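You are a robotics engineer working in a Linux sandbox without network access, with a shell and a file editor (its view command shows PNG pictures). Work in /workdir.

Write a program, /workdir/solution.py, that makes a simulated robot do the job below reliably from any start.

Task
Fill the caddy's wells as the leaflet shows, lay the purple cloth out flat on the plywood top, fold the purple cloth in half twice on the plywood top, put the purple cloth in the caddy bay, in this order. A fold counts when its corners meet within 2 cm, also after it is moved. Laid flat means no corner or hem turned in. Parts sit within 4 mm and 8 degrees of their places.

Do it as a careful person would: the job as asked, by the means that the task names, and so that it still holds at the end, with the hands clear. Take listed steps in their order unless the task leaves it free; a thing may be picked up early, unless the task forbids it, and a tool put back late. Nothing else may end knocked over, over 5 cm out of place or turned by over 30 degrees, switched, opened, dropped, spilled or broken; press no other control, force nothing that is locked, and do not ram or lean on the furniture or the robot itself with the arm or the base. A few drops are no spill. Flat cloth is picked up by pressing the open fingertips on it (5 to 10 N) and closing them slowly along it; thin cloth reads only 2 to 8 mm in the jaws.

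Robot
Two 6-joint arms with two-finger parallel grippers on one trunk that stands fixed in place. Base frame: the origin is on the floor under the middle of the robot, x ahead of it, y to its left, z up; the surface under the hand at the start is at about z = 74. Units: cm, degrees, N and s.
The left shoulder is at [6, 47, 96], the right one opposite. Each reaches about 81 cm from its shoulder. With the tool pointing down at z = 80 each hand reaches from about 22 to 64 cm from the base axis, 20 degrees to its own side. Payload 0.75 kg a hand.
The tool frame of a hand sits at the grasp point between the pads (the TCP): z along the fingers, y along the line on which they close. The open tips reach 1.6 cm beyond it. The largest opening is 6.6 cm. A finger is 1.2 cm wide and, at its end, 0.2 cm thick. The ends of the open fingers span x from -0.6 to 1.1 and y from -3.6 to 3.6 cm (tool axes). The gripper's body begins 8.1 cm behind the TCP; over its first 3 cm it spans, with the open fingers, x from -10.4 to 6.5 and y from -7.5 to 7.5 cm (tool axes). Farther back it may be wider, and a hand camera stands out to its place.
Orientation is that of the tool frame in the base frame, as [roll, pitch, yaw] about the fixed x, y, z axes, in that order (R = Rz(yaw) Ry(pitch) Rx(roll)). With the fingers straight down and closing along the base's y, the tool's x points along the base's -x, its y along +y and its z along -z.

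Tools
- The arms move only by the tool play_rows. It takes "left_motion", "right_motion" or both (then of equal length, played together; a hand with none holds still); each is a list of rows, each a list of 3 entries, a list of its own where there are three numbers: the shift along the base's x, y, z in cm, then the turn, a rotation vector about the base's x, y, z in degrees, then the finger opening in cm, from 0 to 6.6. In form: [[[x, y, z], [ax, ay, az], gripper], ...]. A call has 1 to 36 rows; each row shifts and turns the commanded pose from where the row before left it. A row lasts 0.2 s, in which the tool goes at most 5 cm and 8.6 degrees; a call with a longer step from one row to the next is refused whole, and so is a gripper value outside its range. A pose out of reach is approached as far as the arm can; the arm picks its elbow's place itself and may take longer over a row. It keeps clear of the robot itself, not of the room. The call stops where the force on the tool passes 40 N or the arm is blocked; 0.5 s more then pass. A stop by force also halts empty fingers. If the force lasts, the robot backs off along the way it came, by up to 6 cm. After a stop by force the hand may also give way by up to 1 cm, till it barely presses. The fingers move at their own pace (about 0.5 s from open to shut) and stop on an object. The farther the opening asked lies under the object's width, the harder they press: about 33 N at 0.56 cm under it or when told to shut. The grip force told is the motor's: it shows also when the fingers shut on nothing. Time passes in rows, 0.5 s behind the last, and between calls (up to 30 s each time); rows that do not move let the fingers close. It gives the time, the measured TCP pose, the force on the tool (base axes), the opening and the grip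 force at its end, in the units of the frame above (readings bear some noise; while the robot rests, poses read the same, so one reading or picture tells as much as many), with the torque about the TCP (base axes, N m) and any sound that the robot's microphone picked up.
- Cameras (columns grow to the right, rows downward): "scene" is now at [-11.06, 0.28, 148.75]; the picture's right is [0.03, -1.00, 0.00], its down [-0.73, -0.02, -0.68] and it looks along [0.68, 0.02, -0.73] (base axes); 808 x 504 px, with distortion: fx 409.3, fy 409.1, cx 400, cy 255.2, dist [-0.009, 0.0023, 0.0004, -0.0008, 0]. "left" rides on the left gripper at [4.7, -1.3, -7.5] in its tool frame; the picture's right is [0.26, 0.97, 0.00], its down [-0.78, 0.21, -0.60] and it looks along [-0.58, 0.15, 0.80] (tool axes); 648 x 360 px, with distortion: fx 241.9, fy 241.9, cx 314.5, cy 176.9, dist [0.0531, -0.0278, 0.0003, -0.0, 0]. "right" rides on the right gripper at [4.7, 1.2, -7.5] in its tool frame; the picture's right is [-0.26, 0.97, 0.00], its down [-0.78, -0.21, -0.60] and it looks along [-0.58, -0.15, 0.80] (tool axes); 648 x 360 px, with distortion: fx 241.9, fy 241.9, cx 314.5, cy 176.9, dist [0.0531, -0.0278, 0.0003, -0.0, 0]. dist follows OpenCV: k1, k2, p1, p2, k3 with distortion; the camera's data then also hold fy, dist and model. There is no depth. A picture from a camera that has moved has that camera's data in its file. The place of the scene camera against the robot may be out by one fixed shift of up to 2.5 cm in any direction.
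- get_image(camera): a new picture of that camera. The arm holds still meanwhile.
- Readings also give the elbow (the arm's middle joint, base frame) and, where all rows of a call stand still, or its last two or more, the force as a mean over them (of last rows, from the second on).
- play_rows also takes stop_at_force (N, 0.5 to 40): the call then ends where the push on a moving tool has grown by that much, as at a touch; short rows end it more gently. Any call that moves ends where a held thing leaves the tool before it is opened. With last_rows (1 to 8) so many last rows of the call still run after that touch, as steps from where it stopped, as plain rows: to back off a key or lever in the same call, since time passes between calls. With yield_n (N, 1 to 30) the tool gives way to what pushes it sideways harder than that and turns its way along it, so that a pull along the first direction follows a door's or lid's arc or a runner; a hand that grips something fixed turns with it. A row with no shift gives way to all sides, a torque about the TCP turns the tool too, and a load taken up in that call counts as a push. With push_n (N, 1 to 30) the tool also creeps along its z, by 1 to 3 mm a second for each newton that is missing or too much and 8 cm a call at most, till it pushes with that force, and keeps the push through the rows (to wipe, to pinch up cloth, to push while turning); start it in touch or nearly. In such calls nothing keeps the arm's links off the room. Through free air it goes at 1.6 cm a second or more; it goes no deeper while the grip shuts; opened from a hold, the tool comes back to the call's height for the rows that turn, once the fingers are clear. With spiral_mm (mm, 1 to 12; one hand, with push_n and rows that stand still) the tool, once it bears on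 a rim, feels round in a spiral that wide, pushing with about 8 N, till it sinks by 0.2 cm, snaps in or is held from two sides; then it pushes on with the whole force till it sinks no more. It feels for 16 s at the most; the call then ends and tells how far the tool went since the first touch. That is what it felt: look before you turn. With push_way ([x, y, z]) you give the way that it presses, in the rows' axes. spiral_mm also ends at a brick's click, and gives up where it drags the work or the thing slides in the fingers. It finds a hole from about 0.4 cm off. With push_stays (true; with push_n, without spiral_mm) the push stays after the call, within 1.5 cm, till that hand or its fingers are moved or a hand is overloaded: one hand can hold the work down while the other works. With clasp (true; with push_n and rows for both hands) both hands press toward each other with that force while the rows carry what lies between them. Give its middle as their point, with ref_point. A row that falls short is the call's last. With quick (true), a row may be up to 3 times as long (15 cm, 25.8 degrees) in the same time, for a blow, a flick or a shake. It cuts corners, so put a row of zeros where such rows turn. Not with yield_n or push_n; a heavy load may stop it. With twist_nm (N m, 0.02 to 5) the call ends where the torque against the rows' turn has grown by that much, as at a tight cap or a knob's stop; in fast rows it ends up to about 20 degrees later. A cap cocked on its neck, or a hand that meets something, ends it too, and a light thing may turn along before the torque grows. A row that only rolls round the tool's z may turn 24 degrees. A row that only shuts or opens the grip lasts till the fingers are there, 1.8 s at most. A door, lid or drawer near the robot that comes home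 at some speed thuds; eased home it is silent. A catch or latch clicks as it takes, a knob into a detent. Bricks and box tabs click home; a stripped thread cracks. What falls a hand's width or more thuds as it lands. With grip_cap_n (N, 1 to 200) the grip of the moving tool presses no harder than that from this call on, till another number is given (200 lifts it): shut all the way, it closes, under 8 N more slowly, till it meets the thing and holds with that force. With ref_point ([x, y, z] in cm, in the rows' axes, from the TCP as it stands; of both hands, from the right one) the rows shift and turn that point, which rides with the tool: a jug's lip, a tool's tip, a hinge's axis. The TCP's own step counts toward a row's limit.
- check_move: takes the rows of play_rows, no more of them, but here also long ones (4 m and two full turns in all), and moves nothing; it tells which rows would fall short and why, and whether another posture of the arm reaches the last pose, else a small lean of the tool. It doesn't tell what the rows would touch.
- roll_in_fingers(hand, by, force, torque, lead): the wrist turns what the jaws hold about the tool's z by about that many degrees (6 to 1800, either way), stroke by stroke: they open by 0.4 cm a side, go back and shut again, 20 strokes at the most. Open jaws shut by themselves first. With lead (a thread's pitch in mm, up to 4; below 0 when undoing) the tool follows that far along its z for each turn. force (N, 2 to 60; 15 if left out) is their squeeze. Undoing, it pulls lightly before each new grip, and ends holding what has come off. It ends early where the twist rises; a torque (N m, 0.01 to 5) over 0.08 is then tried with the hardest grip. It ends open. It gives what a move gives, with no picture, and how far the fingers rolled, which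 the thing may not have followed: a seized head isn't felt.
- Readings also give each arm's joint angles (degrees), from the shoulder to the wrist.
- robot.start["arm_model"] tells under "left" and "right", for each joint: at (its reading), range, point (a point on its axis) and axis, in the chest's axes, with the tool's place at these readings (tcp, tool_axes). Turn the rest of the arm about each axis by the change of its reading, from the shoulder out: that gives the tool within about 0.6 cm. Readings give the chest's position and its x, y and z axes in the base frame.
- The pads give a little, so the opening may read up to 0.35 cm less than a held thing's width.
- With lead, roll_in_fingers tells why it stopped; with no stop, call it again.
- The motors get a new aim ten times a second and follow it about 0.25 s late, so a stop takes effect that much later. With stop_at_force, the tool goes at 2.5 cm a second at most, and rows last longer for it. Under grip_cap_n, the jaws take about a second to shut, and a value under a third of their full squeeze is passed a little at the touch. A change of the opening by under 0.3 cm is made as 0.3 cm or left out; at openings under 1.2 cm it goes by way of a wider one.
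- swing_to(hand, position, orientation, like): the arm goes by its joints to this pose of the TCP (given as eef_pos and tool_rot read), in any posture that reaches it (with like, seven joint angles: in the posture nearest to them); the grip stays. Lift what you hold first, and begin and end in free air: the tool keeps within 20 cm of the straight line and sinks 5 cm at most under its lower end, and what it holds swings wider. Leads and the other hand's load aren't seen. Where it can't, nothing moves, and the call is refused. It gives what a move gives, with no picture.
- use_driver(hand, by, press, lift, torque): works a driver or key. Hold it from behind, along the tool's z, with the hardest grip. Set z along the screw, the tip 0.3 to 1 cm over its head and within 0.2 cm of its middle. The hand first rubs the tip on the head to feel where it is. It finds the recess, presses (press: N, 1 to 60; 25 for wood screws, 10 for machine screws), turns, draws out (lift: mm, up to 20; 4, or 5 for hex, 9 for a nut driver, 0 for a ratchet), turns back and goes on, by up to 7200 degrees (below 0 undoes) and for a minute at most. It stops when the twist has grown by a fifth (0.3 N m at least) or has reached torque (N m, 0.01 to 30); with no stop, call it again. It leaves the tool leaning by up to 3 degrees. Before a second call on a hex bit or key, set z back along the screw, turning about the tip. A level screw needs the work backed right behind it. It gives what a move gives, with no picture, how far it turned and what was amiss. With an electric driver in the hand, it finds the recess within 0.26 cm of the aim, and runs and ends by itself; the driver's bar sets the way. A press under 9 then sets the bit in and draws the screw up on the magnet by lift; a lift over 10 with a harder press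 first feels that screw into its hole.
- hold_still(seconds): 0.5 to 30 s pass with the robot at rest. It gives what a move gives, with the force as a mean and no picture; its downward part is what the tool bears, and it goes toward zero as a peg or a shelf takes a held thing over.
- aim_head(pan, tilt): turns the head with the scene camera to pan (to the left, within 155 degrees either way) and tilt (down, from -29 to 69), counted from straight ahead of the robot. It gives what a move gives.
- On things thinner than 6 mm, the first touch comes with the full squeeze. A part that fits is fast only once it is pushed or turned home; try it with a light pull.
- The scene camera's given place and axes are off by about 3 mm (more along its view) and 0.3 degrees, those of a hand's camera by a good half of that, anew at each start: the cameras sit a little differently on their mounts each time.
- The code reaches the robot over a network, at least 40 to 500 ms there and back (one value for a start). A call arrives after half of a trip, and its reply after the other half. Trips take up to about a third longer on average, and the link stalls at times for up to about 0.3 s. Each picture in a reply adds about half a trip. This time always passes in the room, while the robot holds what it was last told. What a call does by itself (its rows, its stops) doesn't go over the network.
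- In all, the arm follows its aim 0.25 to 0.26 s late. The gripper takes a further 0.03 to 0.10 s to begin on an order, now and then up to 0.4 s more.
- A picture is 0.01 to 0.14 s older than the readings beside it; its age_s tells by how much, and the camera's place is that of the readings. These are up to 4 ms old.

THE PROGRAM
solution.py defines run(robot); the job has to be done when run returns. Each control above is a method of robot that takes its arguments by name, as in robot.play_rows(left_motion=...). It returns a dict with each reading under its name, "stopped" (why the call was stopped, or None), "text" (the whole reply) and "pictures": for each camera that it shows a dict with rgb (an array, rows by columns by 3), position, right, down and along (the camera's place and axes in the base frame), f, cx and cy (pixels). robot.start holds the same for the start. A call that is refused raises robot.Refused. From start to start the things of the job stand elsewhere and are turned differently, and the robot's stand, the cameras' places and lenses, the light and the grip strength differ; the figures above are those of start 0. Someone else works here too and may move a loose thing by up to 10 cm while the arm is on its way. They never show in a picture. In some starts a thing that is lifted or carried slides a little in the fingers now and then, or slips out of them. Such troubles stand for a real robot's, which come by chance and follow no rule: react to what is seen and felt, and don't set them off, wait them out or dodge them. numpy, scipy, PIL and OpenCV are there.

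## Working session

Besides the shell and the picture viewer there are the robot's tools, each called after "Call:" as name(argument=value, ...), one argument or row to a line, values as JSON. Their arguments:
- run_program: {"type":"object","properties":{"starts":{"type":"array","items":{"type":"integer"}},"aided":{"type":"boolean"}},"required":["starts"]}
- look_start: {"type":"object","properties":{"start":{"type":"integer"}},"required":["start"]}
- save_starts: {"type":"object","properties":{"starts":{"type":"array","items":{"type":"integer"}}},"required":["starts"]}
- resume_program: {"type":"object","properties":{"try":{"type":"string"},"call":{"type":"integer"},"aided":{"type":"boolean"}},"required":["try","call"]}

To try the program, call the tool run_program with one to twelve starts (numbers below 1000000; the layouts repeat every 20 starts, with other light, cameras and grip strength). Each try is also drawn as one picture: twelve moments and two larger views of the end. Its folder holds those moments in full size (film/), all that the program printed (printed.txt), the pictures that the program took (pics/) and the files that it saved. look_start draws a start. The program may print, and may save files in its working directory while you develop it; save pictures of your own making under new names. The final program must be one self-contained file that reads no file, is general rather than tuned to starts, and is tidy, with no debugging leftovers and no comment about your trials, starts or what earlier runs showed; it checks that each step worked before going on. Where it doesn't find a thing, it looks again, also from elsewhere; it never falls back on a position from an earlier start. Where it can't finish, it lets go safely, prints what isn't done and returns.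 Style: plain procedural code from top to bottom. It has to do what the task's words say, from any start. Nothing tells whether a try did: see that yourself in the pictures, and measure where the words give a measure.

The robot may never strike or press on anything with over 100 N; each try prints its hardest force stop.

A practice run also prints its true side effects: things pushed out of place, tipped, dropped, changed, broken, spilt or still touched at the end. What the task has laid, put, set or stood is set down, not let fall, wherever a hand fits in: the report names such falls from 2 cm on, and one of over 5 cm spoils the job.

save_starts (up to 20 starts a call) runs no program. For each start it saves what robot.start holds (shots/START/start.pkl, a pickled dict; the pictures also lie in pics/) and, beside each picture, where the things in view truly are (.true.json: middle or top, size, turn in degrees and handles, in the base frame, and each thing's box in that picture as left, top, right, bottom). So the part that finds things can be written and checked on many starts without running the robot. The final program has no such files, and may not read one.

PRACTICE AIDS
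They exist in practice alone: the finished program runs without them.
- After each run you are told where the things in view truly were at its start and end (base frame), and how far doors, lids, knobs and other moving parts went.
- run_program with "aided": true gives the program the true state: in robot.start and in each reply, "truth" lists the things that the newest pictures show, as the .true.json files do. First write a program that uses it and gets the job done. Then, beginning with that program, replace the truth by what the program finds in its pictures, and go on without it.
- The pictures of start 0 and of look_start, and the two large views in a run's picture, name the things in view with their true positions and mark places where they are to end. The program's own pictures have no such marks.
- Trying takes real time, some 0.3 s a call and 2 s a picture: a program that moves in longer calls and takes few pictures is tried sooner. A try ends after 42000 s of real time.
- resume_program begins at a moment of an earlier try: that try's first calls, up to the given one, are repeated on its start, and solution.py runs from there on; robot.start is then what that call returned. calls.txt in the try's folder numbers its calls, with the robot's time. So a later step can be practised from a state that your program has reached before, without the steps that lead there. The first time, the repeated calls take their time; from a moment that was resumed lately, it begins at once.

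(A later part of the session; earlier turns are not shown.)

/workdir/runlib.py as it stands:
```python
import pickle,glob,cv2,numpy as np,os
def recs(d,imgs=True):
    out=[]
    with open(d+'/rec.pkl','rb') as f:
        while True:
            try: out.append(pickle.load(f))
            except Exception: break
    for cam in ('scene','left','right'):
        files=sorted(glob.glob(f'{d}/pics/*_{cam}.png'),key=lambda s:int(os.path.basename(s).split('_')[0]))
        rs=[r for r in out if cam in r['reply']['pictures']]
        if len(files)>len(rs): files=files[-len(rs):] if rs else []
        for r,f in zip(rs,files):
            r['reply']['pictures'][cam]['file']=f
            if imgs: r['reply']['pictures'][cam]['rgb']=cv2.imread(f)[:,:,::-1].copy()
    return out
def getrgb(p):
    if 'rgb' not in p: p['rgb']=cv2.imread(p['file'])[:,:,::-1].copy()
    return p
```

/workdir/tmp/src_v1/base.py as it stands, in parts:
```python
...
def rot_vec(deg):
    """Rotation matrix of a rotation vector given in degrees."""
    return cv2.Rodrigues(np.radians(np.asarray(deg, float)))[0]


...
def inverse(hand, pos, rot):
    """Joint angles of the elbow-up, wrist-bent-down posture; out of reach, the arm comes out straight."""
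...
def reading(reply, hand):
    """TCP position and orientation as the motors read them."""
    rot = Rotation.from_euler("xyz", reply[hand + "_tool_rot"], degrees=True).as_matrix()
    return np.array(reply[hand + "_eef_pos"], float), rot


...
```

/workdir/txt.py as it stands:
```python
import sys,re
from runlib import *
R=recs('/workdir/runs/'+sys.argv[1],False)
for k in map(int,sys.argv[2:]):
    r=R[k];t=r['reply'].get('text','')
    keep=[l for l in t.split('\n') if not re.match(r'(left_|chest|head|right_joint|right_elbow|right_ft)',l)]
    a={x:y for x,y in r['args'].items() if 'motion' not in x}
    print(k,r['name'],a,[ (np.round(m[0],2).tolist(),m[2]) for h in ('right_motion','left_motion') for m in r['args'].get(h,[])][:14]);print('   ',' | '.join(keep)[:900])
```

Call:
run_program(
  starts=[0,2,4,5,7,9,11,18,21,28,37,39],
  aided=true,
)

```text
start 0: the program ran to its end; ended at 1183 s after 787 calls; force stops 0; side effects: none; picture: runs/023_start0/film.png
truly, at the start (base frame, cm): wax tin middle [55.3, -43.1, 76.4], turned 98.0 degrees; pocket lube can middle [37.5, -25.8, 79.6], turned -174.0 degrees; tyre sealant bottle middle [45.8, -27.6, 78.6], turned 15.0 degrees; chrome polish bottle middle [60.4, -29.5, 78.9], turned -147.0 degrees; visor spray bottle middle [39.7, -39.2, 79.0], turned 44.0 degrees; touch-up paint bottle middle [24.1, -35.3, 77.4], turned 37.0 degrees; spare bulb case middle [54.1, -33.9, 76.9], turned -157.0 degrees; purple cloth middle [45.9, 27.6, 75.6], its own corners [[41.9, 27.5, 74.1], [43.1, 16.3, 74.1], [39.7, 25.5, 74.1], [56.3, 39.9, 74.6]], 29% lying open; plywood top top [56.0, 0.0, 74.0], turned -90.0 degrees; caddy bay top [34.6, -10.0, 74.4], turned -90.0 degrees; care kit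 caddy middle [41.0, -10.0, 75.5], turned -90.0 degrees
truly, at the end (base frame, cm): wax tin middle [54.8, -3.4, 76.8], turned 145.0 degrees; pocket lube can middle [54.9, -10.6, 80.0], turned -165.0 degrees; tyre sealant bottle middle [54.9, -17.0, 79.0], turned 89.0 degrees; chrome polish bottle middle [51.0, -2.8, 79.9], turned -91.0 degrees; visor spray bottle middle [48.4, -8.8, 79.4], turned 66.0 degrees; touch-up paint bottle middle [48.5, -13.4, 77.8], turned 95.0 degrees; spare bulb case middle [47.8, -17.7, 78.3], turned -91.0 degrees; purple cloth middle [45.9, 27.6, 75.6], its own corners [[41.9, 27.5, 74.1], [43.1, 16.3, 74.1], [39.7, 25.5, 74.1], [56.3, 39.9, 74.6]], 29% lying open; plywood top top [56.0, 0.0, 74.0], turned -90.0 degrees; caddy bay top [35.3, -9.4, 74.4], turned -91.0 degrees

start 2: the program ran to its end; ended at 1615 s after 961 calls; force stops 0; side effects: none; picture: runs/023_start2/film.png
truly, at the start (base frame, cm): wax tin middle [60.1, -22.1, 76.4], turned 41.0 degrees; pocket lube can middle [63.3, -10.5, 79.6], turned -146.0 degrees; tyre sealant bottle middle [37.9, -22.1, 78.6], turned 34.0 degrees; chrome polish bottle middle [51.4, -28.2, 78.9], turned 168.0 degrees; visor spray bottle middle [44.4, -35.3, 79.0], turned 24.0 degrees; touch-up paint bottle middle [33.4, -30.0, 77.4], turned -111.0 degrees; spare bulb case middle [28.4, -26.4, 76.9], turned 8.0 degrees; purple cloth middle [45.5, 37.0, 76.0], its own corners [[40.5, 36.5, 74.1], [46.9, 29.7, 74.1], [47.5, 31.3, 77.4], [48.8, 49.8, 74.1]], 23% lying open; plywood top top [56.0, 10.0, 74.0], turned -90.0 degrees; caddy bay top [34.6, 0.0, 74.4], turned -90.0 degrees; care kit caddy middle [41.0, 0.0, 75.5], turned -90.0 degrees
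truly, at the end (base frame, cm): wax tin middle [52.9, 6.3, 78.5], turned 123.0 degrees; pocket lube can middle [63.9, -9.0, 79.6], turned -143.0 degrees; tyre sealant bottle middle [53.8, -7.1, 79.0], turned -90.0 degrees; chrome polish bottle middle [39.0, 7.1, 75.7], turned -90.0 degrees; visor spray bottle middle [47.4, 1.0, 79.4], turned 24.0 degrees; touch-up paint bottle middle [47.5, -3.5, 77.8], turned 112.0 degrees; spare bulb case middle [46.9, -7.8, 78.3], turned 90.0 degrees; purple cloth middle [45.5, 37.0, 76.0], its own corners [[40.5, 36.5, 74.1], [46.9, 29.7, 74.1], [47.5, 31.3, 77.4], [48.8, 49.8, 74.1]], 23% lying open; plywood top top [56.0, 10.0, 74.0], turned -90.0 degrees; caddy bay top [34.2, 0.2, 74.4], turned -90.0 degrees

start 4: the program ran to its end; ended at 1736 s after 1014 calls; force stops 1, the hardest at 40 N; side effects: none; picture: runs/023_start4/film.png
truly, at the start (base frame, cm): wax tin middle [48.7, -23.3, 76.4], turned -123.0 degrees; pocket lube can middle [60.2, -28.7, 79.6], turned -139.0 degrees; tyre sealant bottle middle [34.4, -42.9, 78.6], turned -73.0 degrees; chrome polish bottle middle [41.8, -32.4, 78.9], turned 102.0 degrees; visor spray bottle middle [36.8, -23.8, 79.0], turned 19.0 degrees; touch-up paint bottle middle [60.8, -21.6, 77.4], turned 4.0 degrees; spare bulb case middle [42.4, -41.9, 76.9], turned 158.0 degrees; purple cloth middle [45.1, 33.6, 75.9], its own corners [[40.6, 33.2, 74.1], [46.2, 25.1, 74.1], [39.3, 28.9, 77.4], [52.1, 44.9, 74.1]], 22% lying open; plywood top top [61.0, 5.0, 74.0], turned -90.0 degrees; caddy bay top [39.6, -5.0, 74.4], turned -90.0 degrees; care kit caddy middle [46.0, -5.0, 75.5], turned -90.0 degrees
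truly, at the end (base frame, cm): wax tin middle [47.9, -30.0, 76.4], turned -110.0 degrees; pocket lube can middle [53.7, -10.4, 82.6], turned -138.0 degrees; tyre sealant bottle middle [52.7, -18.9, 79.1], turned -97.0 degrees; chrome polish bottle middle [46.1, -3.8, 79.3], turned 83.0 degrees; visor spray bottle middle [45.5, -9.9, 79.4], turned 55.0 degrees; touch-up paint bottle middle [44.8, -14.4, 77.8], turned 23.0 degrees; spare bulb case middle [45.0, -18.7, 78.8], turned 83.0 degrees; purple cloth middle [45.1, 33.6, 75.9], its own corners [[40.6, 33.2, 74.1], [46.2, 25.1, 74.1], [39.3, 28.9, 77.4], [52.1, 44.9, 74.1]], 22% lying open; plywood top top [61.0, 5.0, 74.0], turned -90.0 degrees; caddy bay top [32.2, -9.0, 74.4], turned -97.0 degrees

start 5: the program ran to its end; ended at 2401 s after 1380 calls; force stops 0; side effects: none; picture: runs/023_start5/film.png
truly, at the start (base frame, cm): wax tin middle [28.1, -33.2, 76.4], turned -1.0 degrees; pocket lube can middle [34.9, -23.2, 79.6], turned -101.0 degrees; tyre sealant bottle middle [59.2, -11.7, 78.6], turned -112.0 degrees; chrome polish bottle middle [25.5, -23.9, 78.9], turned 4.0 degrees; visor spray bottle middle [49.7, -35.4, 79.0], turned -97.0 degrees; touch-up paint bottle middle [43.9, -26.3, 77.4], turned -35.0 degrees; spare bulb case middle [29.7, -47.8, 76.9], turned -41.0 degrees; purple cloth middle [37.9, 32.3, 75.9], its own corners [[33.6, 32.7, 74.1], [38.8, 24.6, 74.1], [31.8, 29.0, 77.5], [44.4, 43.9, 74.1]], 21% lying open; plywood top top [51.0, 5.0, 74.0], turned -90.0 degrees; caddy bay top [29.6, -5.0, 74.4], turned -90.0 degrees; care kit caddy middle [36.0, -5.0, 75.5], turned -90.0 degrees
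truly, at the end (base frame, cm): wax tin middle [48.7, 0.0, 76.8], turned -61.0 degrees; pocket lube can middle [49.0, -7.2, 80.0], turned -101.0 degrees; tyre sealant bottle middle [49.2, -13.6, 79.0], turned -90.0 degrees; chrome polish bottle middle [32.8, -0.6, 75.7], turned -68.0 degrees; visor spray bottle middle [42.6, -5.6, 79.4], turned -59.0 degrees; touch-up paint bottle middle [42.8, -10.2, 77.8], turned -68.0 degrees; spare bulb case middle [42.6, -14.6, 77.3], turned 89.0 degrees; purple cloth middle [37.9, 32.3, 75.9], its own corners [[33.6, 32.7, 74.1], [38.8, 24.6, 74.1], [31.8, 29.0, 77.5], [44.4, 43.9, 74.1]], 21% lying open; plywood top top [51.0, 5.0, 74.0], turned -90.0 degrees; caddy bay top [29.5, -6.5, 74.4], turned -90.0 degrees

start 7: the program ran to its end; ended at 1522 s after 1011 calls; force stops 0; side effects: none; picture: runs/023_start7/film.png
truly, at the start (base frame, cm): wax tin middle [64.3, -21.4, 76.4], turned -116.0 degrees; pocket lube can middle [44.5, -26.2, 79.6], turned 109.0 degrees; tyre sealant bottle middle [23.4, -43.3, 78.6], turned 64.0 degrees; chrome polish bottle middle [44.2, -39.4, 78.9], turned -116.0 degrees; visor spray bottle middle [35.0, -20.8, 79.0], turned -67.0 degrees; touch-up paint bottle middle [36.5, -29.7, 77.4], turned 4.0 degrees; spare bulb case middle [23.0, -28.9, 76.9], turned -113.0 degrees; purple cloth middle [36.8, 22.0, 76.5], its own corners [[32.2, 20.3, 74.1], [37.4, 11.9, 74.1], [31.1, 18.4, 77.7], [40.7, 33.4, 74.1]], 20% lying open; plywood top top [51.0, 5.0, 74.0], turned -90.0 degrees; caddy bay top [29.6, -5.0, 74.4], turned -90.0 degrees; care kit caddy middle [36.0, -5.0, 75.5], turned -90.0 degrees; leaflet middle [68.5, 5.8, 87.3], turned -94.0 degrees
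truly, at the end (base frame, cm): wax tin middle [49.1, 2.5, 76.8], turned -87.0 degrees; pocket lube can middle [49.3, -4.8, 80.0], turned 126.0 degrees; tyre sealant bottle middle [24.6, -44.3, 78.6], turned 64.0 degrees; chrome polish bottle middle [42.9, 3.0, 79.3], turned 88.0 degrees; visor spray bottle middle [42.9, -3.1, 79.4], turned -115.0 degrees; touch-up paint bottle middle [43.0, -7.6, 77.8], turned 44.0 degrees; spare bulb case middle [43.0, -11.9, 77.3], turned 88.0 degrees; purple cloth middle [36.8, 22.0, 76.5], its own corners [[32.2, 20.3, 74.1], [37.4, 11.9, 74.1], [31.1, 18.4, 77.7], [40.7, 33.4, 74.1]], 20% lying open; plywood top top [51.0, 5.0, 74.0], turned -90.0 degrees; caddy bay top [29.8, -3.7, 74.4], turned -91.0 degrees

start 9: the program ran to its end; ended at 1638 s after 952 calls; force stops 0; side effects: none; picture: runs/023_start9/film.png
truly, at the start (base frame, cm): wax tin middle [53.9, -26.1, 76.4], turned -19.0 degrees; pocket lube can middle [64.7, -21.3, 79.6], turned 82.0 degrees; tyre sealant bottle middle [43.3, -37.3, 78.6], turned -103.0 degrees; chrome polish bottle middle [33.3, -38.2, 78.9], turned 72.0 degrees; visor spray bottle middle [58.5, -33.6, 79.0], turned -166.0 degrees; touch-up paint bottle middle [44.8, -22.2, 77.4], turned 95.0 degrees; spare bulb case middle [33.8, -28.1, 76.9], turned -171.0 degrees; purple cloth middle [46.6, 23.2, 75.9], its own corners [[42.3, 23.7, 74.1], [46.7, 16.7, 74.1], [42.5, 20.7, 74.8], [56.2, 34.4, 75.0]], 21% lying open; plywood top top [61.0, 5.0, 74.0], turned -90.0 degrees; caddy bay top [39.6, -5.0, 74.4], turned -90.0 degrees; care kit caddy middle [46.0, -5.0, 75.5], turned -90.0 degrees
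truly, at the end (base frame, cm): wax tin middle [59.1, 1.6, 76.8], turned -50.0 degrees; pocket lube can middle [59.6, -5.6, 80.0], turned 100.0 degrees; tyre sealant bottle middle [44.2, -35.3, 78.6], turned -103.0 degrees; chrome polish bottle middle [34.4, -37.2, 78.9], turned 75.0 degrees; visor spray bottle middle [53.0, -4.1, 79.4], turned -137.0 degrees; touch-up paint bottle middle [53.1, -8.7, 77.8], turned -85.0 degrees; spare bulb case middle [53.0, -13.1, 77.3], turned -90.0 degrees; purple cloth middle [46.6, 23.2, 75.9], its own corners [[42.3, 23.7, 74.1], [46.7, 16.7, 74.1], [42.5, 20.7, 74.8], [56.2, 34.4, 75.0]], 21% lying open; plywood top top [61.0, 5.0, 74.0], turned -90.0 degrees; caddy bay top [39.8, -4.9, 74.4], turned -90.0 degrees

start 11: the program ran to its end; ended at 1570 s after 1100 calls; force stops 0; side effects: none; picture: runs/023_start11/film.png
truly, at the start (base frame, cm): wax tin middle [44.6, -42.6, 76.4], turned 159.0 degrees; pocket lube can middle [58.5, -22.7, 79.6], turned 136.0 degrees; tyre sealant bottle middle [36.4, -25.2, 78.6], turned -156.0 degrees; chrome polish bottle middle [62.5, -32.9, 78.9], turned -101.0 degrees; visor spray bottle middle [46.1, -26.4, 79.0], turned 90.0 degrees; touch-up paint bottle middle [49.5, -20.0, 77.4], turned 116.0 degrees; spare bulb case middle [50.8, -32.9, 76.9], turned 134.0 degrees; purple cloth middle [46.6, 36.1, 76.4], its own corners [[42.0, 35.8, 74.1], [47.1, 29.5, 74.1], [40.1, 33.8, 74.1], [45.8, 48.7, 74.1]], 20% lying open; plywood top top [61.0, 5.0, 74.0], turned -90.0 degrees; caddy bay top [39.6, -5.0, 74.4], turned -90.0 degrees; care kit caddy middle [46.0, -5.0, 75.5], turned -90.0 degrees
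truly, at the end (base frame, cm): wax tin middle [58.1, 0.9, 76.8], turned 105.0 degrees; pocket lube can middle [58.8, -22.4, 79.6], turned 137.0 degrees; tyre sealant bottle middle [58.6, -12.7, 79.0], turned -89.0 degrees; chrome polish bottle middle [63.2, -33.3, 78.9], turned -104.0 degrees; visor spray bottle middle [52.1, -4.7, 79.4], turned 102.0 degrees; touch-up paint bottle middle [52.2, -9.3, 77.8], turned 63.0 degrees; spare bulb case middle [52.2, -13.6, 77.3], turned 90.0 degrees; purple cloth middle [46.6, 36.1, 76.4], its own corners [[42.0, 35.8, 74.1], [47.1, 29.5, 74.1], [40.1, 33.8, 74.1], [45.8, 48.7, 74.1]], 20% lying open; plywood top top [61.0, 5.0, 74.0], turned -90.0 degrees; caddy bay top [38.9, -5.8, 74.4], turned -89.0 degrees

start 18: the program ran to its end; ended at 1785 s after 1340 calls; force stops 31, the hardest at 47 N; side effects: none; picture: runs/023_start18/film.png
truly, at the start (base frame, cm): wax tin middle [36.2, -29.8, 76.4], turned 157.0 degrees; pocket lube can middle [59.9, -31.0, 79.6], turned 56.0 degrees; tyre sealant bottle middle [30.1, -38.7, 78.6], turned -171.0 degrees; chrome polish bottle middle [46.1, -25.4, 78.9], turned 155.0 degrees; visor spray bottle middle [40.3, -46.6, 79.0], turned 10.0 degrees; touch-up paint bottle middle [51.7, -42.7, 77.4], turned -109.0 degrees; spare bulb case middle [26.8, -28.5, 76.9], turned -141.0 degrees; purple cloth middle [43.3, 26.2, 76.3], its own corners [[39.0, 26.8, 74.1], [43.6, 17.8, 74.1], [36.3, 22.4, 78.3], [51.3, 37.2, 74.1]], 22% lying open; plywood top top [56.0, 0.0, 74.0], turned -90.0 degrees; caddy bay top [34.6, -10.0, 74.4], turned -90.0 degrees; care kit caddy middle [41.0, -10.0, 75.5], turned -90.0 degrees
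truly, at the end (base frame, cm): wax tin middle [56.1, -2.6, 76.8], turned -141.0 degrees; pocket lube can middle [56.7, -9.8, 80.0], turned 72.0 degrees; tyre sealant bottle middle [57.2, -16.2, 79.0], turned -88.0 degrees; chrome polish bottle middle [52.7, 5.6, 75.3], turned 120.0 degrees; visor spray bottle middle [50.3, -8.4, 79.4], turned 59.0 degrees; touch-up paint bottle middle [49.4, -43.3, 75.3], turned -90.0 degrees; spare bulb case middle [52.0, -13.1, 78.1], turned 14.0 degrees; purple cloth middle [43.3, 26.2, 76.3], its own corners [[39.0, 26.8, 74.1], [43.6, 17.8, 74.1], [36.3, 22.4, 78.3], [51.3, 37.2, 74.1]], 22% lying open; plywood top top [56.0, 0.0, 74.0], turned -90.0 degrees; caddy bay top [37.2, -9.9, 74.4], turned -88.0 degrees

start 21: the program ran to its end; ended at 1346 s after 947 calls; force stops 0; side effects: none; picture: runs/023_start21/film.png
truly, at the start (base frame, cm): wax tin middle [49.6, -29.5, 76.4], turned -86.0 degrees; pocket lube can middle [69.6, -33.7, 79.6], turned -148.0 degrees; tyre sealant bottle middle [36.4, -26.4, 78.6], turned -109.0 degrees; chrome polish bottle middle [53.6, -41.4, 78.9], turned -84.0 degrees; visor spray bottle middle [41.5, -46.8, 79.0], turned -127.0 degrees; touch-up paint bottle middle [40.9, -34.1, 77.4], turned -115.0 degrees; spare bulb case middle [65.3, -26.2, 76.9], turned -170.0 degrees; purple cloth middle [45.6, 29.3, 76.3], its own corners [[40.9, 27.5, 74.1], [48.2, 20.4, 74.1], [40.1, 25.0, 78.2], [50.5, 41.7, 74.3]], 21% lying open; plywood top top [66.0, 0.0, 74.0], turned -90.0 degrees; caddy bay top [44.6, -10.0, 74.4], turned -90.0 degrees; care kit caddy middle [51.0, -10.0, 75.5], turned -90.0 degrees
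truly, at the end (base frame, cm): wax tin middle [62.9, -4.5, 78.4], turned -14.0 degrees; pocket lube can middle [69.7, -33.6, 79.6], turned -154.0 degrees; tyre sealant bottle middle [63.9, -17.8, 79.0], turned -180.0 degrees; chrome polish bottle middle [57.2, -3.7, 79.3], turned -89.0 degrees; visor spray bottle middle [57.4, -9.7, 79.4], turned -52.0 degrees; touch-up paint bottle middle [57.5, -14.4, 77.8], turned 80.0 degrees; spare bulb case middle [57.5, -18.8, 77.3], turned -90.0 degrees; purple cloth middle [45.6, 29.3, 76.3], its own corners [[40.9, 27.5, 74.1], [48.2, 20.4, 74.1], [40.1, 25.0, 78.2], [50.5, 41.7, 74.3]], 21% lying open; plywood top top [66.0, 0.0, 74.0], turned -90.0 degrees; caddy bay top [44.2, -10.7, 74.4], turned -90.0 degrees

start 28: the program ran to its end; ended at 1252 s after 854 calls; force stops 0; side effects: none; picture: runs/023_start28/film.png
truly, at the start (base frame, cm): wax tin middle [39.9, -30.1, 76.4], turned -152.0 degrees; pocket lube can middle [73.6, -28.4, 79.6], turned -55.0 degrees; tyre sealant bottle middle [58.9, -24.6, 78.6], turned -64.0 degrees; chrome polish bottle middle [48.8, -26.7, 78.9], turned 54.0 degrees; visor spray bottle middle [40.3, -21.2, 79.0], turned -109.0 degrees; touch-up paint bottle middle [72.2, -20.5, 77.4], turned 179.0 degrees; spare bulb case middle [48.1, -43.5, 76.9], turned 43.0 degrees; purple cloth middle [52.5, 27.5, 76.3], its own corners [[48.2, 27.2, 74.1], [55.1, 20.8, 74.1], [49.6, 23.6, 80.8], [50.2, 41.1, 74.1]], 21% lying open; plywood top top [61.0, 5.0, 74.0], turned -90.0 degrees; caddy bay top [39.6, -5.0, 74.4], turned -90.0 degrees; care kit caddy middle [46.0, -5.0, 75.5], turned -90.0 degrees
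truly, at the end (base frame, cm): wax tin middle [58.4, 2.1, 76.8], turned 150.0 degrees; pocket lube can middle [73.4, -27.2, 79.6], turned -62.0 degrees; tyre sealant bottle middle [61.1, -11.5, 79.1], turned 1.0 degrees; chrome polish bottle middle [62.8, -20.0, 75.3], turned 101.0 degrees; visor spray bottle middle [52.5, -3.7, 79.4], turned -101.0 degrees; touch-up paint bottle middle [52.6, -8.3, 77.8], turned -152.0 degrees; spare bulb case middle [52.6, -12.5, 77.3], turned 91.0 degrees; purple cloth middle [52.5, 27.5, 76.3], its own corners [[48.2, 27.2, 74.1], [55.1, 20.8, 74.1], [49.6, 23.6, 80.8], [50.2, 41.1, 74.1]], 21% lying open; plywood top top [61.0, 5.0, 74.0], turned -90.0 degrees; caddy bay top [39.3, -4.7, 74.4], turned -89.0 degrees

start 37: the program ran to its end; ended at 1600 s after 843 calls; force stops 0; side effects: none; picture: runs/023_start37/film.png
truly, at the start (base frame, cm): wax tin middle [42.2, -42.9, 76.4], turned -150.0 degrees; pocket lube can middle [56.7, -42.7, 79.6], turned -146.0 degrees; tyre sealant bottle middle [36.6, -27.1, 78.6], turned -162.0 degrees; chrome polish bottle middle [76.3, -35.7, 78.9], turned -2.0 degrees; visor spray bottle middle [59.5, -27.8, 79.0], turned 173.0 degrees; touch-up paint bottle middle [48.5, -23.7, 77.4], turned 178.0 degrees; spare bulb case middle [65.2, -35.0, 76.9], turned 164.0 degrees; purple cloth middle [47.9, 20.8, 76.0], its own corners [[43.1, 20.3, 74.1], [46.3, 9.6, 74.3], [41.8, 19.6, 77.4], [55.8, 31.4, 74.3]], 22% lying open; plywood top top [66.0, 0.0, 74.0], turned -90.0 degrees; caddy bay top [44.6, -10.0, 74.4], turned -90.0 degrees; care kit caddy middle [51.0, -10.0, 75.5], turned -90.0 degrees
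truly, at the end (base frame, cm): wax tin middle [63.9, -3.6, 76.8], turned 0.0 degrees; pocket lube can middle [57.3, -42.3, 79.6], turned -142.0 degrees; tyre sealant bottle middle [64.5, -17.3, 79.0], turned 90.0 degrees; chrome polish bottle middle [78.0, -34.9, 78.9], turned 23.0 degrees; visor spray bottle middle [58.0, -9.2, 79.4], turned -171.0 degrees; touch-up paint bottle middle [58.0, -13.8, 77.8], turned 29.0 degrees; spare bulb case middle [57.9, -18.2, 77.3], turned -90.0 degrees; purple cloth middle [47.9, 20.8, 76.0], its own corners [[43.1, 20.3, 74.1], [46.3, 9.6, 74.3], [41.8, 19.6, 77.4], [55.8, 31.4, 74.3]], 22% lying open; plywood top top [66.0, 0.0, 74.0], turned -90.0 degrees; caddy bay top [44.7, -10.2, 74.4], turned -90.0 degrees

start 39: the program ran to its end; ended at 1358 s after 918 calls; force stops 0; side effects: none; picture: runs/023_start39/film.png
truly, at the start (base frame, cm): wax tin middle [40.8, -35.6, 76.4], turned 159.0 degrees; pocket lube can middle [64.7, -28.5, 79.6], turned -28.0 degrees; tyre sealant bottle middle [56.4, -22.0, 78.6], turned 84.0 degrees; chrome polish bottle middle [51.8, -33.2, 78.9], turned 70.0 degrees; visor spray bottle middle [39.7, -26.7, 79.0], turned 175.0 degrees; touch-up paint bottle middle [66.3, -18.8, 77.4], turned -43.0 degrees; spare bulb case middle [61.7, -40.8, 76.9], turned 147.0 degrees; purple cloth middle [51.8, 28.6, 76.2], its own corners [[47.2, 27.0, 74.1], [53.7, 18.8, 74.1], [46.0, 26.1, 78.3], [56.6, 40.1, 74.1]], 19% lying open; plywood top top [61.0, 5.0, 74.0], turned -90.0 degrees; caddy bay top [39.6, -5.0, 74.4], turned -90.0 degrees; care kit caddy middle [46.0, -5.0, 75.5], turned -90.0 degrees
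truly, at the end (base frame, cm): wax tin middle [58.5, 1.2, 76.8], turned 114.0 degrees; pocket lube can middle [64.8, -28.1, 79.6], turned -29.0 degrees; tyre sealant bottle middle [61.2, -12.5, 79.1], turned 91.0 degrees; chrome polish bottle middle [51.9, -33.7, 78.9], turned 74.0 degrees; visor spray bottle middle [52.5, -4.5, 79.4], turned -139.0 degrees; touch-up paint bottle middle [52.7, -9.1, 77.8], turned -26.0 degrees; spare bulb case middle [52.7, -13.3, 77.3], turned 91.0 degrees; purple cloth middle [51.8, 28.6, 76.2], its own corners [[47.2, 27.0, 74.1], [53.7, 18.8, 74.1], [46.0, 26.1, 78.3], [56.6, 40.1, 74.1]], 19% lying open; plywood top top [61.0, 5.0, 74.0], turned -90.0 degrees; caddy bay top [39.4, -5.5, 74.4], turned -89.0 degrees
```

```bash
cd /workdir && sed -n '/survey/,$p' runs/023_start9/log.txt | grep -v "search\|refine" | cut -c1-210 | head -90
```

```text
[20 35 121] survey {'blue': ([0.47, -0.12, 0.0], 0, 0), 'red': ([-0.13, -0.22, 0.0], 0, 3), 'teal': ([-0.16, -0.15, 0.0], 0, 0), 'green': ([0.37, -0.12, 0.0], 0, -32), 'orange': ([0.62, -0.22, 0.0], 0, 0), 'tin
[20 35 125] plan tin {'cost': 9.639354165724379, 'grasp': (4.05, 0, 30), 'turn': 30, 'spot': array([40.82910366, -5.56085856, 74.4       ])} least 0.02 3.96
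[23 48 157] arrive [[0.14, 0.1, 0.59]]
[24 48 159] approached tin ([-0.06, -0.02, 0.12], 0, 0)
[25 51 166] at grasp [0.15, 0.03, 0.01] [3.6, 1.5, 3.2]
[26 53 173] closed 5.49 5.62
[27 55 183] withdrawn [-0.06, 0.18, -0.37]
[29 58 199] load tin [-0.06, 0.04, -0.23] [-0.16, -0.31, 0.01] 102 0.97 ([0.04, -0.14, 0.15], 0, 0)
[31 61 212] load tin [-0.01, 0.01, -0.0] [-0.05, -0.06, 0.0] 101 0.96 ([-0.02, -0.04, 0.16], 1, 0)
[34 68 236] withdrawn [-0.11, 0.2, 0.05]
[34 68 236] plan tin {'cost': 5.58102691250896, 'grasp': (4.25, 46, 75), 'turn': 330, 'spot': None} least 0.04 3.96
[37 75 261] arrive [[-0.06, -0.16, -0.15]]
[38 75 266] approached tin ([0.09, -0.03, 0.17], 0, 0)
[39 78 272] at grasp [0.15, 0.11, -0.09] [-9.0, -7.6, 4.1]
[40 79 279] closed 5.57 5.62
[41 82 290] withdrawn [-0.06, -0.2, -0.34]
[43 86 309] load tin [-0.05, 0.05, -0.05] [-0.09, -0.64, 0.09] 86 0.9 ([0.01, -0.12, 0.08], 0, 0)
[43 86 309] sight [(55, 0.96), (53, 0.93)] caddy moved [-0.03, -0.03, 0.0] -0.26 cam [0.0, 0.0, -0.04]
[46 91 331] load tin [0.0, 0.01, -0.0] [0.04, 0.04, -0.04] 84 0.89 ([-0.0, -0.09, 0.16], 1, 0)
[46 91 331] sight [(41, 0.95), (42, 0.95)] caddy moved [0.09, -0.02, 0.0] -0.34 cam [-0.01, 0.0, -0.05]
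[46 91 331] entry [0.03, 0.29, 1.63] [-0.03, -0.71, 0.01] true ([0.09, 0.28, 4.1], 1, 0, 'caddy', [46.0, -5.0], -90.0)
[49 94 347] load tin [0.01, -0.0, -0.01] [0.02, 0.06, -0.02] 88 0.94 ([0.01, -0.09, 0.08], 1, 0)
[49 94 347] sight [(56, 0.82), (54, 0.82)] caddy moved [-0.06, 0.04, 0.0] -0.35 cam [0.01, -0.01, -0.05]
[49 94 347] entry [-0.14, -0.15, 0.54] [-0.06, 0.5, 0.11] true ([-0.11, -0.12, 3.1], 1, 0, 'caddy', [46.0, -5.0], -90.0)
[52 98 362] load tin [-0.0, -0.01, 0.0] [0.03, 0.01, -0.03] 87 0.93 ([-0.01, -0.08, 0.08], 1, 0)
[52 98 362] sight [(60, 0.92), (59, 0.91)] caddy moved [-0.12, 0.04, 0.0] -0.25 cam [0.02, -0.01, -0.05]
[52 98 362] entry [0.07, -0.18, 0.71] [-0.44, 0.06, -0.25] true ([-0.01, -0.12, 3.3], 1, 0, 'caddy', [46.0, -5.0], -90.0)
[55 102 378] load tin [-0.0, -0.0, 0.0] [-0.0, 0.0, 0.0] 89 0.94 ([-0.06, -0.14, 0.16], 0, 0)
[55 102 378] sight [(56, 0.88), (54, 0.84)] caddy moved [0.2, -0.02, 0.0] -0.54 cam [-0.03, 0.0, -0.03]
[55 102 378] entry [-0.31, 0.23, 0.95] [-0.01, 0.07, 0.45] true ([-0.11, 0.28, 3.4], 0, 0, 'caddy', [46.0, -5.0], -90.0)
[58 105 394] load tin [-0.0, 0.0, -0.0] [0.01, -0.01, -0.01] 88 0.94 ([-0.03, -0.09, 0.12], 0, 0)
[58 105 394] sight [(60, 0.97), (61, 1.0)] caddy moved [-0.17, 0.0, 0.0] -0.18 cam [0.02, -0.0, -0.06]
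[58 105 394] entry [0.34, -0.28, 0.86] [-0.13, 0.06, -0.65] true ([0.29, -0.22, 3.4], 0, 0, 'caddy', [46.0, -5.0], -90.0)
[59 108 402] in by 0.8? 0.83 [-4.9, -5.1, 4.6] true ([0.49, -0.02, 2.6], 1, 0, 'caddy', [46.0, -5.0], -90.0)
[62 111 419] load tin [0.0, 0.01, -0.01] [-0.01, 0.06, 0.0] 85 0.9 ([-0.07, -0.07, 0.07], 0, 0)
[62 111 419] sight [(56, 0.93), (55, 0.92)] caddy moved [0.13, 0.03, 0.0] -0.46 cam [-0.02, -0.0, -0.03]
[62 111 419] entry [-0.25, 0.15, 1.16] [0.2, -0.2, 0.42] true ([-0.11, 0.18, 3.7], 0, 0, 'caddy', [46.0, -5.0], -90.0)
[65 115 433] load tin [0.0, 0.0, -0.0] [0.0, 0.03, -0.0] 87 0.93 ([-0.04, -0.13, 0.16], 0, 0)
[65 115 433] sight [(62, 0.95), (59, 0.88)] caddy moved [-0.15, -0.02, 0.0] -0.29 cam [0.02, 0.0, -0.06]
[65 115 433] entry [0.13, -0.1, 0.59] [-0.26, -0.05, -0.1] true ([0.09, -0.02, 3.1], 0, 0, 'caddy', [46.0, -5.0], -90.0)
[68 119 447] load tin [-0.0, 0.0, 0.01] [0.0, -0.02, -0.0] 83 0.88 ([-0.03, -0.14, 0.1], 0, 0)
[68 119 447] sight [(47, 0.92), (47, 0.92)] caddy moved [0.08, -0.01, 0.0] -0.34 cam [-0.01, 0.0, -0.04]
[68 119 447] entry [0.06, 0.13, 1.46] [0.53, -0.15, -0.04] true ([0.09, 0.18, 4.0], 0, 0, 'caddy', [46.0, -5.0], -90.0)
[69 122 456] in by 0.8? -0.56 [-17.6, -16.4, 4.0] true ([0.09, 0.08, 1.2], 0, 0, 'caddy', [46.0, -5.0], -90.0)
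[70 124 466] down? -0.06 [-9.0, -10.2, 6.3] true ([0.09, 0.08, -0.0], 0, 0, 'caddy', [46.1, -4.9], -90.0)
[72 128 478] withdrawn [0.28, 0.07, -0.42]
[73 128 480] sight [(123, 0.95), (123, 0.95)] caddy moved [0.1, 0.02, 0.0] -0.09 cam [-0.01, -0.0, -0.04]
[73 128 480] seated? tin [0.0, 0.0, 0.0] [0.0, 0.0, 0.0] 0 0.0 true ([0.09, 0.08, -0.0], 0, 0, 'caddy', [46.1, -4.9], -90.0)
[75 130 489] sight [(122, 0.93), (122, 0.93)] caddy moved [0.05, 0.03, 0.0] -0.02 cam [-0.01, -0.0, -0.05]
[75 130 489] seated? tin [0.0, 0.0, 0.0] [0.0, 0.0, 0.0] 0 0.0 true ([0.09, 0.08, -0.0], 0, 0, 'caddy', [46.1, -4.9], -90.0)
[80 138 513] track caddy [0.04, 0.06, 0.0] -0.18 328 0.84
[82 145 534] sight [(126, 0.95), (126, 0.95)] caddy moved [-0.0, 0.04, 0.0] -0.04 cam [0.0, -0.01, -0.04]
[82 145 534] seated? tin [0.0, 0.0, 0.0] [0.0, 0.0, 0.0] 0 0.0 true ([0.09, 0.08, -0.0], 0, 0, 'caddy', [46.1, -4.9], -90.0)
[82 145 534] survey {'blue': ([0.47, -0.12, 0.0], 0, 0), 'red': ([-0.13, -0.22, 0.0], 0, 3), 'teal': ([-0.16, -0.15, 0.0], 0, 0), 'green': ([0.37, -0.12, 0.0], 0, -32), 'orange': ([0.62, -0.22, 0.0], 0, 0), 'wh
[82 145 534] plan tin {'cost': 10.449709219106829, 'grasp': (4.25, 53, 30), 'turn': 0, 'spot': None} least 6.3 4.15
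[84 149 546] plan tin {'cost': 6.909436241082984, 'grasp': (4.25, 53, 30), 'turn': 0, 'spot': None} least 2.76 4.15
[87 155 559] arrive [[-0.41, -0.33, 0.05]]
[88 156 563] arrive [[-0.03, 0.17, 0.07]]
[90 159 571] withdrawn [0.14, -0.06, -0.16]
[95 166 597] track caddy [0.04, 0.02, 0.0] -0.19 318 0.95
[97 174 617] sight [(121, 0.95), (121, 0.95)] caddy moved [0.0, 0.0, 0.0] -0.03 cam [-0.0, -0.0, -0.0]
[97 174 617] seated? tin [0.0, 0.0, 0.0] [0.0, 0.0, 0.0] 0 0.0 true ([0.09, 0.08, -0.0], 0, 0, 'caddy', [46.1, -4.9], -90.0)
[97 174 617] survey {'blue': ([0.47, -0.12, 0.0], 0, 0), 'red': ([-0.13, -0.22, 0.0], 0, 3), 'teal': ([-0.16, -0.15, 0.0], 0, 0), 'green': ([0.37, -0.12, 0.0], 0, -32), 'orange': ([0.62, -0.22, 0.0], 0, 0), 'wh
[97 174 617] plan tin {'cost': 10.732611140370704, 'grasp': (4.25, 53, 30), 'turn': 0, 'spot': None} least 6.57 4.16
[99 179 629] plan tin {'cost': 6.916866449067846, 'grasp': (4.25, 53, 30), 'turn': 0, 'spot': None} least 2.76 4.16
[102 184 642] arrive [[0.15, -0.19, -0.09]]
[104 187 650] withdrawn [0.03, 0.2, 0.19]
[109 194 675] track caddy [0.04, 0.02, 0.0] -0.2 318 0.95
[111 202 699] sight [(127, 0.94), (127, 0.94)] caddy moved [-0.01, -0.03, 0.0] -0.01 cam [0.0, 0.0, -0.05]
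[111 202 699] seated? tin [0.0, 0.0, 0.0] [0.0, 0.0, 0.0] 0 0.0 true ([0.09, 0.08, -0.0], 0, 0, 'caddy', [46.1, -4.9], -90.0)
[111 202 699] survey {'blue': ([0.47, -0.12, 0.0], 0, 0), 'red': ([-0.13, -0.22, 0.0], 0, 3), 'teal': ([-0.16, -0.15, 0.0], 0, 0), 'green': ([0.37, -0.12, 0.0], 0, -32), 'orange': ([0.62, -0.22, 0.0], 0, 0), 'w
[111 202 699] plan tin {'cost': 10.699929881743756, 'grasp': (4.25, 53, 30), 'turn': 0, 'spot': None} least 6.57 4.13
[113 207 711] plan tin {'cost': 6.927665522502127, 'grasp': (4.25, 53, 30), 'turn': 0, 'spot': None} least 2.8 4.13
[116 212 724] arrive [[-0.23, -0.08, -0.08]]
[118 215 733] withdrawn [-0.03, 0.04, -0.22]
[123 222 758] track caddy [0.05, 0.04, 0.0] -0.19 318 0.95
[125 230 778] sight [(117, 0.94), (117, 0.94)] caddy moved [-0.0, 0.04, 0.0] -0.01 cam [0.0, -0.01, -0.01]
[125 230 778] seated? tin [0.0, 0.0, 0.0] [0.0, 0.0, 0.0] 0 0.0 true ([0.09, 0.08, -0.0], 0, 0, 'caddy', [46.1, -4.9], -90.0)
[125 230 778] survey {'blue': ([0.47, -0.12, 0.0], 0, 0), 'red': ([-0.13, -0.22, 0.0], 0, 3), 'teal': ([-0.16, -0.15, 0.0], 0, 0), 'green': ([0.37, -0.12, 0.0], 0, -32), 'orange': ([0.62, -0.22, 0.0], 0, 0), 'w
[125 230 778] plan blue {'cost': 4.2916874931108016, 'grasp': (6.3999999999999995, 39, 30), 'turn': 15, 'spot': None} least 0.52 3.42
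[128 236 794] arrive [[-0.09, 0.21, 0.09]]
[129 236 797] approached blue ([-0.21, -0.21, 0.06], 0, 0)
[130 239 804] at grasp [-0.04, -0.15, -0.15] [-15.5, -5.5, 4.0]
[131 241 809] closed 4.4 4.48
[132 244 817] withdrawn [-0.03, -0.12, -0.34]
[134 246 827] load blue [0.14, 0.06, 0.08] [-0.12, 0.31, 0.09] 75 0.81 ([-0.09, -0.13, 0.03], 0, 0)
[134 246 828] sight [(39, 0.81), (39, 0.81)] caddy moved [-0.04, -0.02, 0.0] -0.16 cam [0.01, 0.0, -0.03]
[137 251 848] load blue [0.02, 0.01, -0.01] [-0.05, 0.04, 0.04] 82 0.87 ([-0.08, -0.18, 0.11], 1, 0)
[137 251 848] sight [(23, 0.7), (23, 0.7)] caddy moved [0.01, 0.05, 0.0] -0.02 cam [-0.0, -0.01, -0.02]
[137 251 848] entry [-0.06, -0.04, 1.18] [-0.14, -0.0, -0.07] true ([-0.01, 0.11, 3.7], 1, 0, 'caddy', [46.1, -4.9], -90.0)
```

```bash
cd /workdir && cat > t26.py <<'E'
# command vs reading in joint space: t26.py RUN first last
from dev0 import *
R=recs('runs/'+sys.argv[1],False);h=sys.argv[4] if len(sys.argv)>4 else 'right'
pos,rot=reading(R[0]['reply'],h);t=0
for k,r in enumerate(R[1:int(sys.argv[3])+1],1):
    rp=r['reply']
    if h+'_eef_pos' not in rp: continue
    rows=r['args'].get(h+'_motion',[]);q0=inverse(h,pos,rot);qs=[]
    for a,b,g in rows: pos=pos+a;rot=rot_vec(b)@rot;qs.append(inverse(h,pos,rot))
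    p,ro=reading(rp,h);q=inverse(h,p,ro);qc=inverse(h,pos,rot)
    if k>=int(sys.argv[2]) and rows: print(k,len(rows),'dt %.1f'%(rp['t']-t),'cmd',qc,'err',q-qc,'p',p,'F',rp[h+'_contact_force'],'brace',qs[0]-q0,rp['stopped'] or '')
    t=rp['t']
E
python3 t26.py 023_start9 43 70; python3 txt.py 023_start9 48 | cut -c1-900
```

```text
44 9 dt 3.3 cmd [43.1  59.15 45.35 -1.57 31.25 -2.76] err [ 0.29 -0.18  0.69 -1.17 -0.09  0.82] p [58.39  1.85 84.13] F [1.2, 2.7, 3.3] brace [ 0.    1.38 -0.65 -0.02  0.31  0.02] 
45 5 dt 1.8 cmd [43.74 61.2  44.26 -1.13 29.35 -3.2 ] err [ 0.07 -0.4   1.66 -1.73 -0.58  1.49] p [58.2   2.41 82.53] F [-2.6, -3.0, 3.8] brace [ 0.24  0.01 -0.67  0.    0.01 -0.  ] 
47 2 dt 1.9 cmd [42.73 57.68 45.9  -0.35 31.21 -3.71] err [ 0.03  1.87  1.17 -1.4  -0.93  1.02] p [58.57  1.19 82.85] F [21.6, 19.7, -8.4] brace [-0.24 -1.86  0.77 -0.01  0.23  0.02] 
48 5 dt 1.8 cmd [43.38 61.62 44.61  0.16 29.12 -4.24] err [-0.04 -0.5   2.44 -0.78 -0.95  0.69] p [58.06  1.98 81.41] F [-14.4, -13.5, 3.3] brace [ 0.24  1.85 -0.77  0.01 -0.23 -0.02] 
50 2 dt 1.8 cmd [42.88 57.67 44.77 -1.3  31.27 -2.79] err [ 0.28  1.49  2.05 -1.49 -1.24  1.34] p [58.54  1.6  83.59] F [11.7, 11.5, -7.7] brace [-0.24 -1.83  0.08 -0.2   0.25  0.3 ] 
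51 5 dt 1.8 cmd [43.52 61.56 44.2  -0.64 29.14 -3.56] err [ 0.01 -0.4   2.35 -1.63 -0.56  1.45] p [58.15  2.02 81.63] F [-16.8, -16.3, 2.9] brace [ 0.24  1.83 -0.08  0.2  -0.25 -0.3 ] 
53 2 dt 1.9 cmd [42.9  57.48 45.61 -0.32 30.95 -3.73] err [ 0.41  2.05  0.99 -1.78 -0.48  1.48] p [58.25  1.75 83.18] F [11.2, 10.2, -8.1] brace [-0.24 -1.83  0.71 -0.01  0.26  0.02] 
54 5 dt 1.8 cmd [43.54 61.36 44.43  0.19 28.81 -4.27] err [ 0.17 -0.24  2.   -1.55 -0.33  1.36] p [57.96  2.35 81.81] F [-15.9, -14.6, 3.2] brace [ 0.24  1.82 -0.71  0.01 -0.26 -0.02] 
56 2 dt 1.9 cmd [42.65 57.7  45.25 -0.89 30.98 -3.  ] err [ 0.11  1.61  1.48 -1.31 -0.91  1.05] p [58.8   1.3  83.45] F [21.1, 19.0, -7.5] brace [-0.24 -1.82  0.54 -0.2   0.26  0.31] 
57 5 dt 1.8 cmd [43.29 61.58 44.09 -0.18 28.85 -3.83] err [-0.04 -0.4   2.27 -1.6  -0.36  1.39] p [58.41  1.89 81.78] F [-17.5, -16.1, 3.8] brace [ 0.24  1.82 -0.7   0.21 -0.26 -0.31] 
59 6 dt 2.6 cmd [43.18 63.27 43.99  0.11 27.27 -4.17] err [ 0.1  -1.06  2.27 -2.21 -0.52  2.04] p [58.56  2.04 80.99] F [-4.9, -5.1, 4.6] brace [-0.02 -0.    0.11 -0.   -0.    0.  ] 
60 3 dt 1.5 cmd [42.89 57.37 45.93  0.07 30.57 -4.24] err [ 0.23  1.24  2.03 -1.28 -1.13  1.12] p [58.24  1.64 83.56] F [21.0, 20.2, -8.3] brace [ 0.08 -1.82  0.06 -0.21  0.26  0.32] 
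61 5 dt 1.8 cmd [43.53 61.26 44.74  0.6  28.44 -4.79] err [ 0.1  -0.69  2.6  -1.89 -0.74  1.72] p [57.98  2.26 82.  ] F [-13.6, -11.8, 3.0] brace [ 0.24  1.82 -0.71  0.01 -0.26 -0.02] 
63 2 dt 1.9 cmd [42.72 58.07 44.23 -0.61 31.16 -3.31] err [ 0.2   1.65  2.73 -1.19 -1.52  0.97] p [58.56  1.45 82.87] F [7.9, 7.7, -9.1] brace [-0.24 -1.84  0.09 -0.2   0.24  0.31] 
64 5 dt 1.8 cmd [43.36 61.99 43.63  0.1  29.07 -4.15] err [ 0.09 -0.67  2.99 -1.75 -1.02  1.31] p [58.19  2.07 81.51] F [-16.2, -14.8, 3.7] brace [ 0.24  1.84 -0.1   0.2  -0.24 -0.31] 
66 2 dt 1.9 cmd [42.79 57.61 45.29 -0.01 31.09 -3.53] err [ 0.1   1.6   1.44 -1.39 -0.7   0.96] p [58.55  1.48 83.49] F [16.6, 14.7, -7.6] brace [-0.24 -1.83  0.72 -0.01  0.25  0.32] 
67 5 dt 1.8 cmd [43.43 61.49 44.11  0.51 28.97 -4.38] err [ 0.03 -1.01  2.82 -1.54 -1.04  1.41] p [58.19  2.23 82.36] F [-6.9, -6.4, 3.2] brace [ 0.24  1.82 -0.72  0.01 -0.25 -0.32] 
69 7 dt 3.0 cmd [43.29 63.82 43.93  0.97 26.85 -4.9 ] err [ 0.13 -0.14  1.83 -1.84 -0.35  1.73] p [58.21  2.21 79.56] F [-17.6, -16.4, 4.0] brace [-0.02 -0.    0.27 -0.   -0.    0.  ] 
70 6 dt 1.9 cmd [43.17 65.76 43.37  1.32 25.46 -5.3 ] err [ 0.26 -0.76  2.41 -2.43 -0.9   2.42] p [58.27  2.27 78.37] F [-9.0, -10.2, 6.3] brace [-0.02  0.   -0.02  0.    0.    0.  ] 
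48 play_rows {} [([-0.21, 0.22, -1.69], 0.0), ([-0.13, 0.29, -0.89], 0.0), ([-0.13, 0.28, -0.89], 0.0), ([0.0, 0.0, 0.0], 0.0), ([0.0, 0.0, 0.0], 0.0)]
    t: 94.4 | right_eef_pos: [58.06, 1.98, 81.41] | right_tool_rot: [-175.8, 43.5, -131.0] | right_contact_force: [-14.4, -13.5, 3.3] | right_mean force: [-14.27, -13.35, 3.42] | right_opening: 5.57 | right_gripper_force: 22.7 | right joints allow a turn about the tool's z of: [180.0, -170.0]
```

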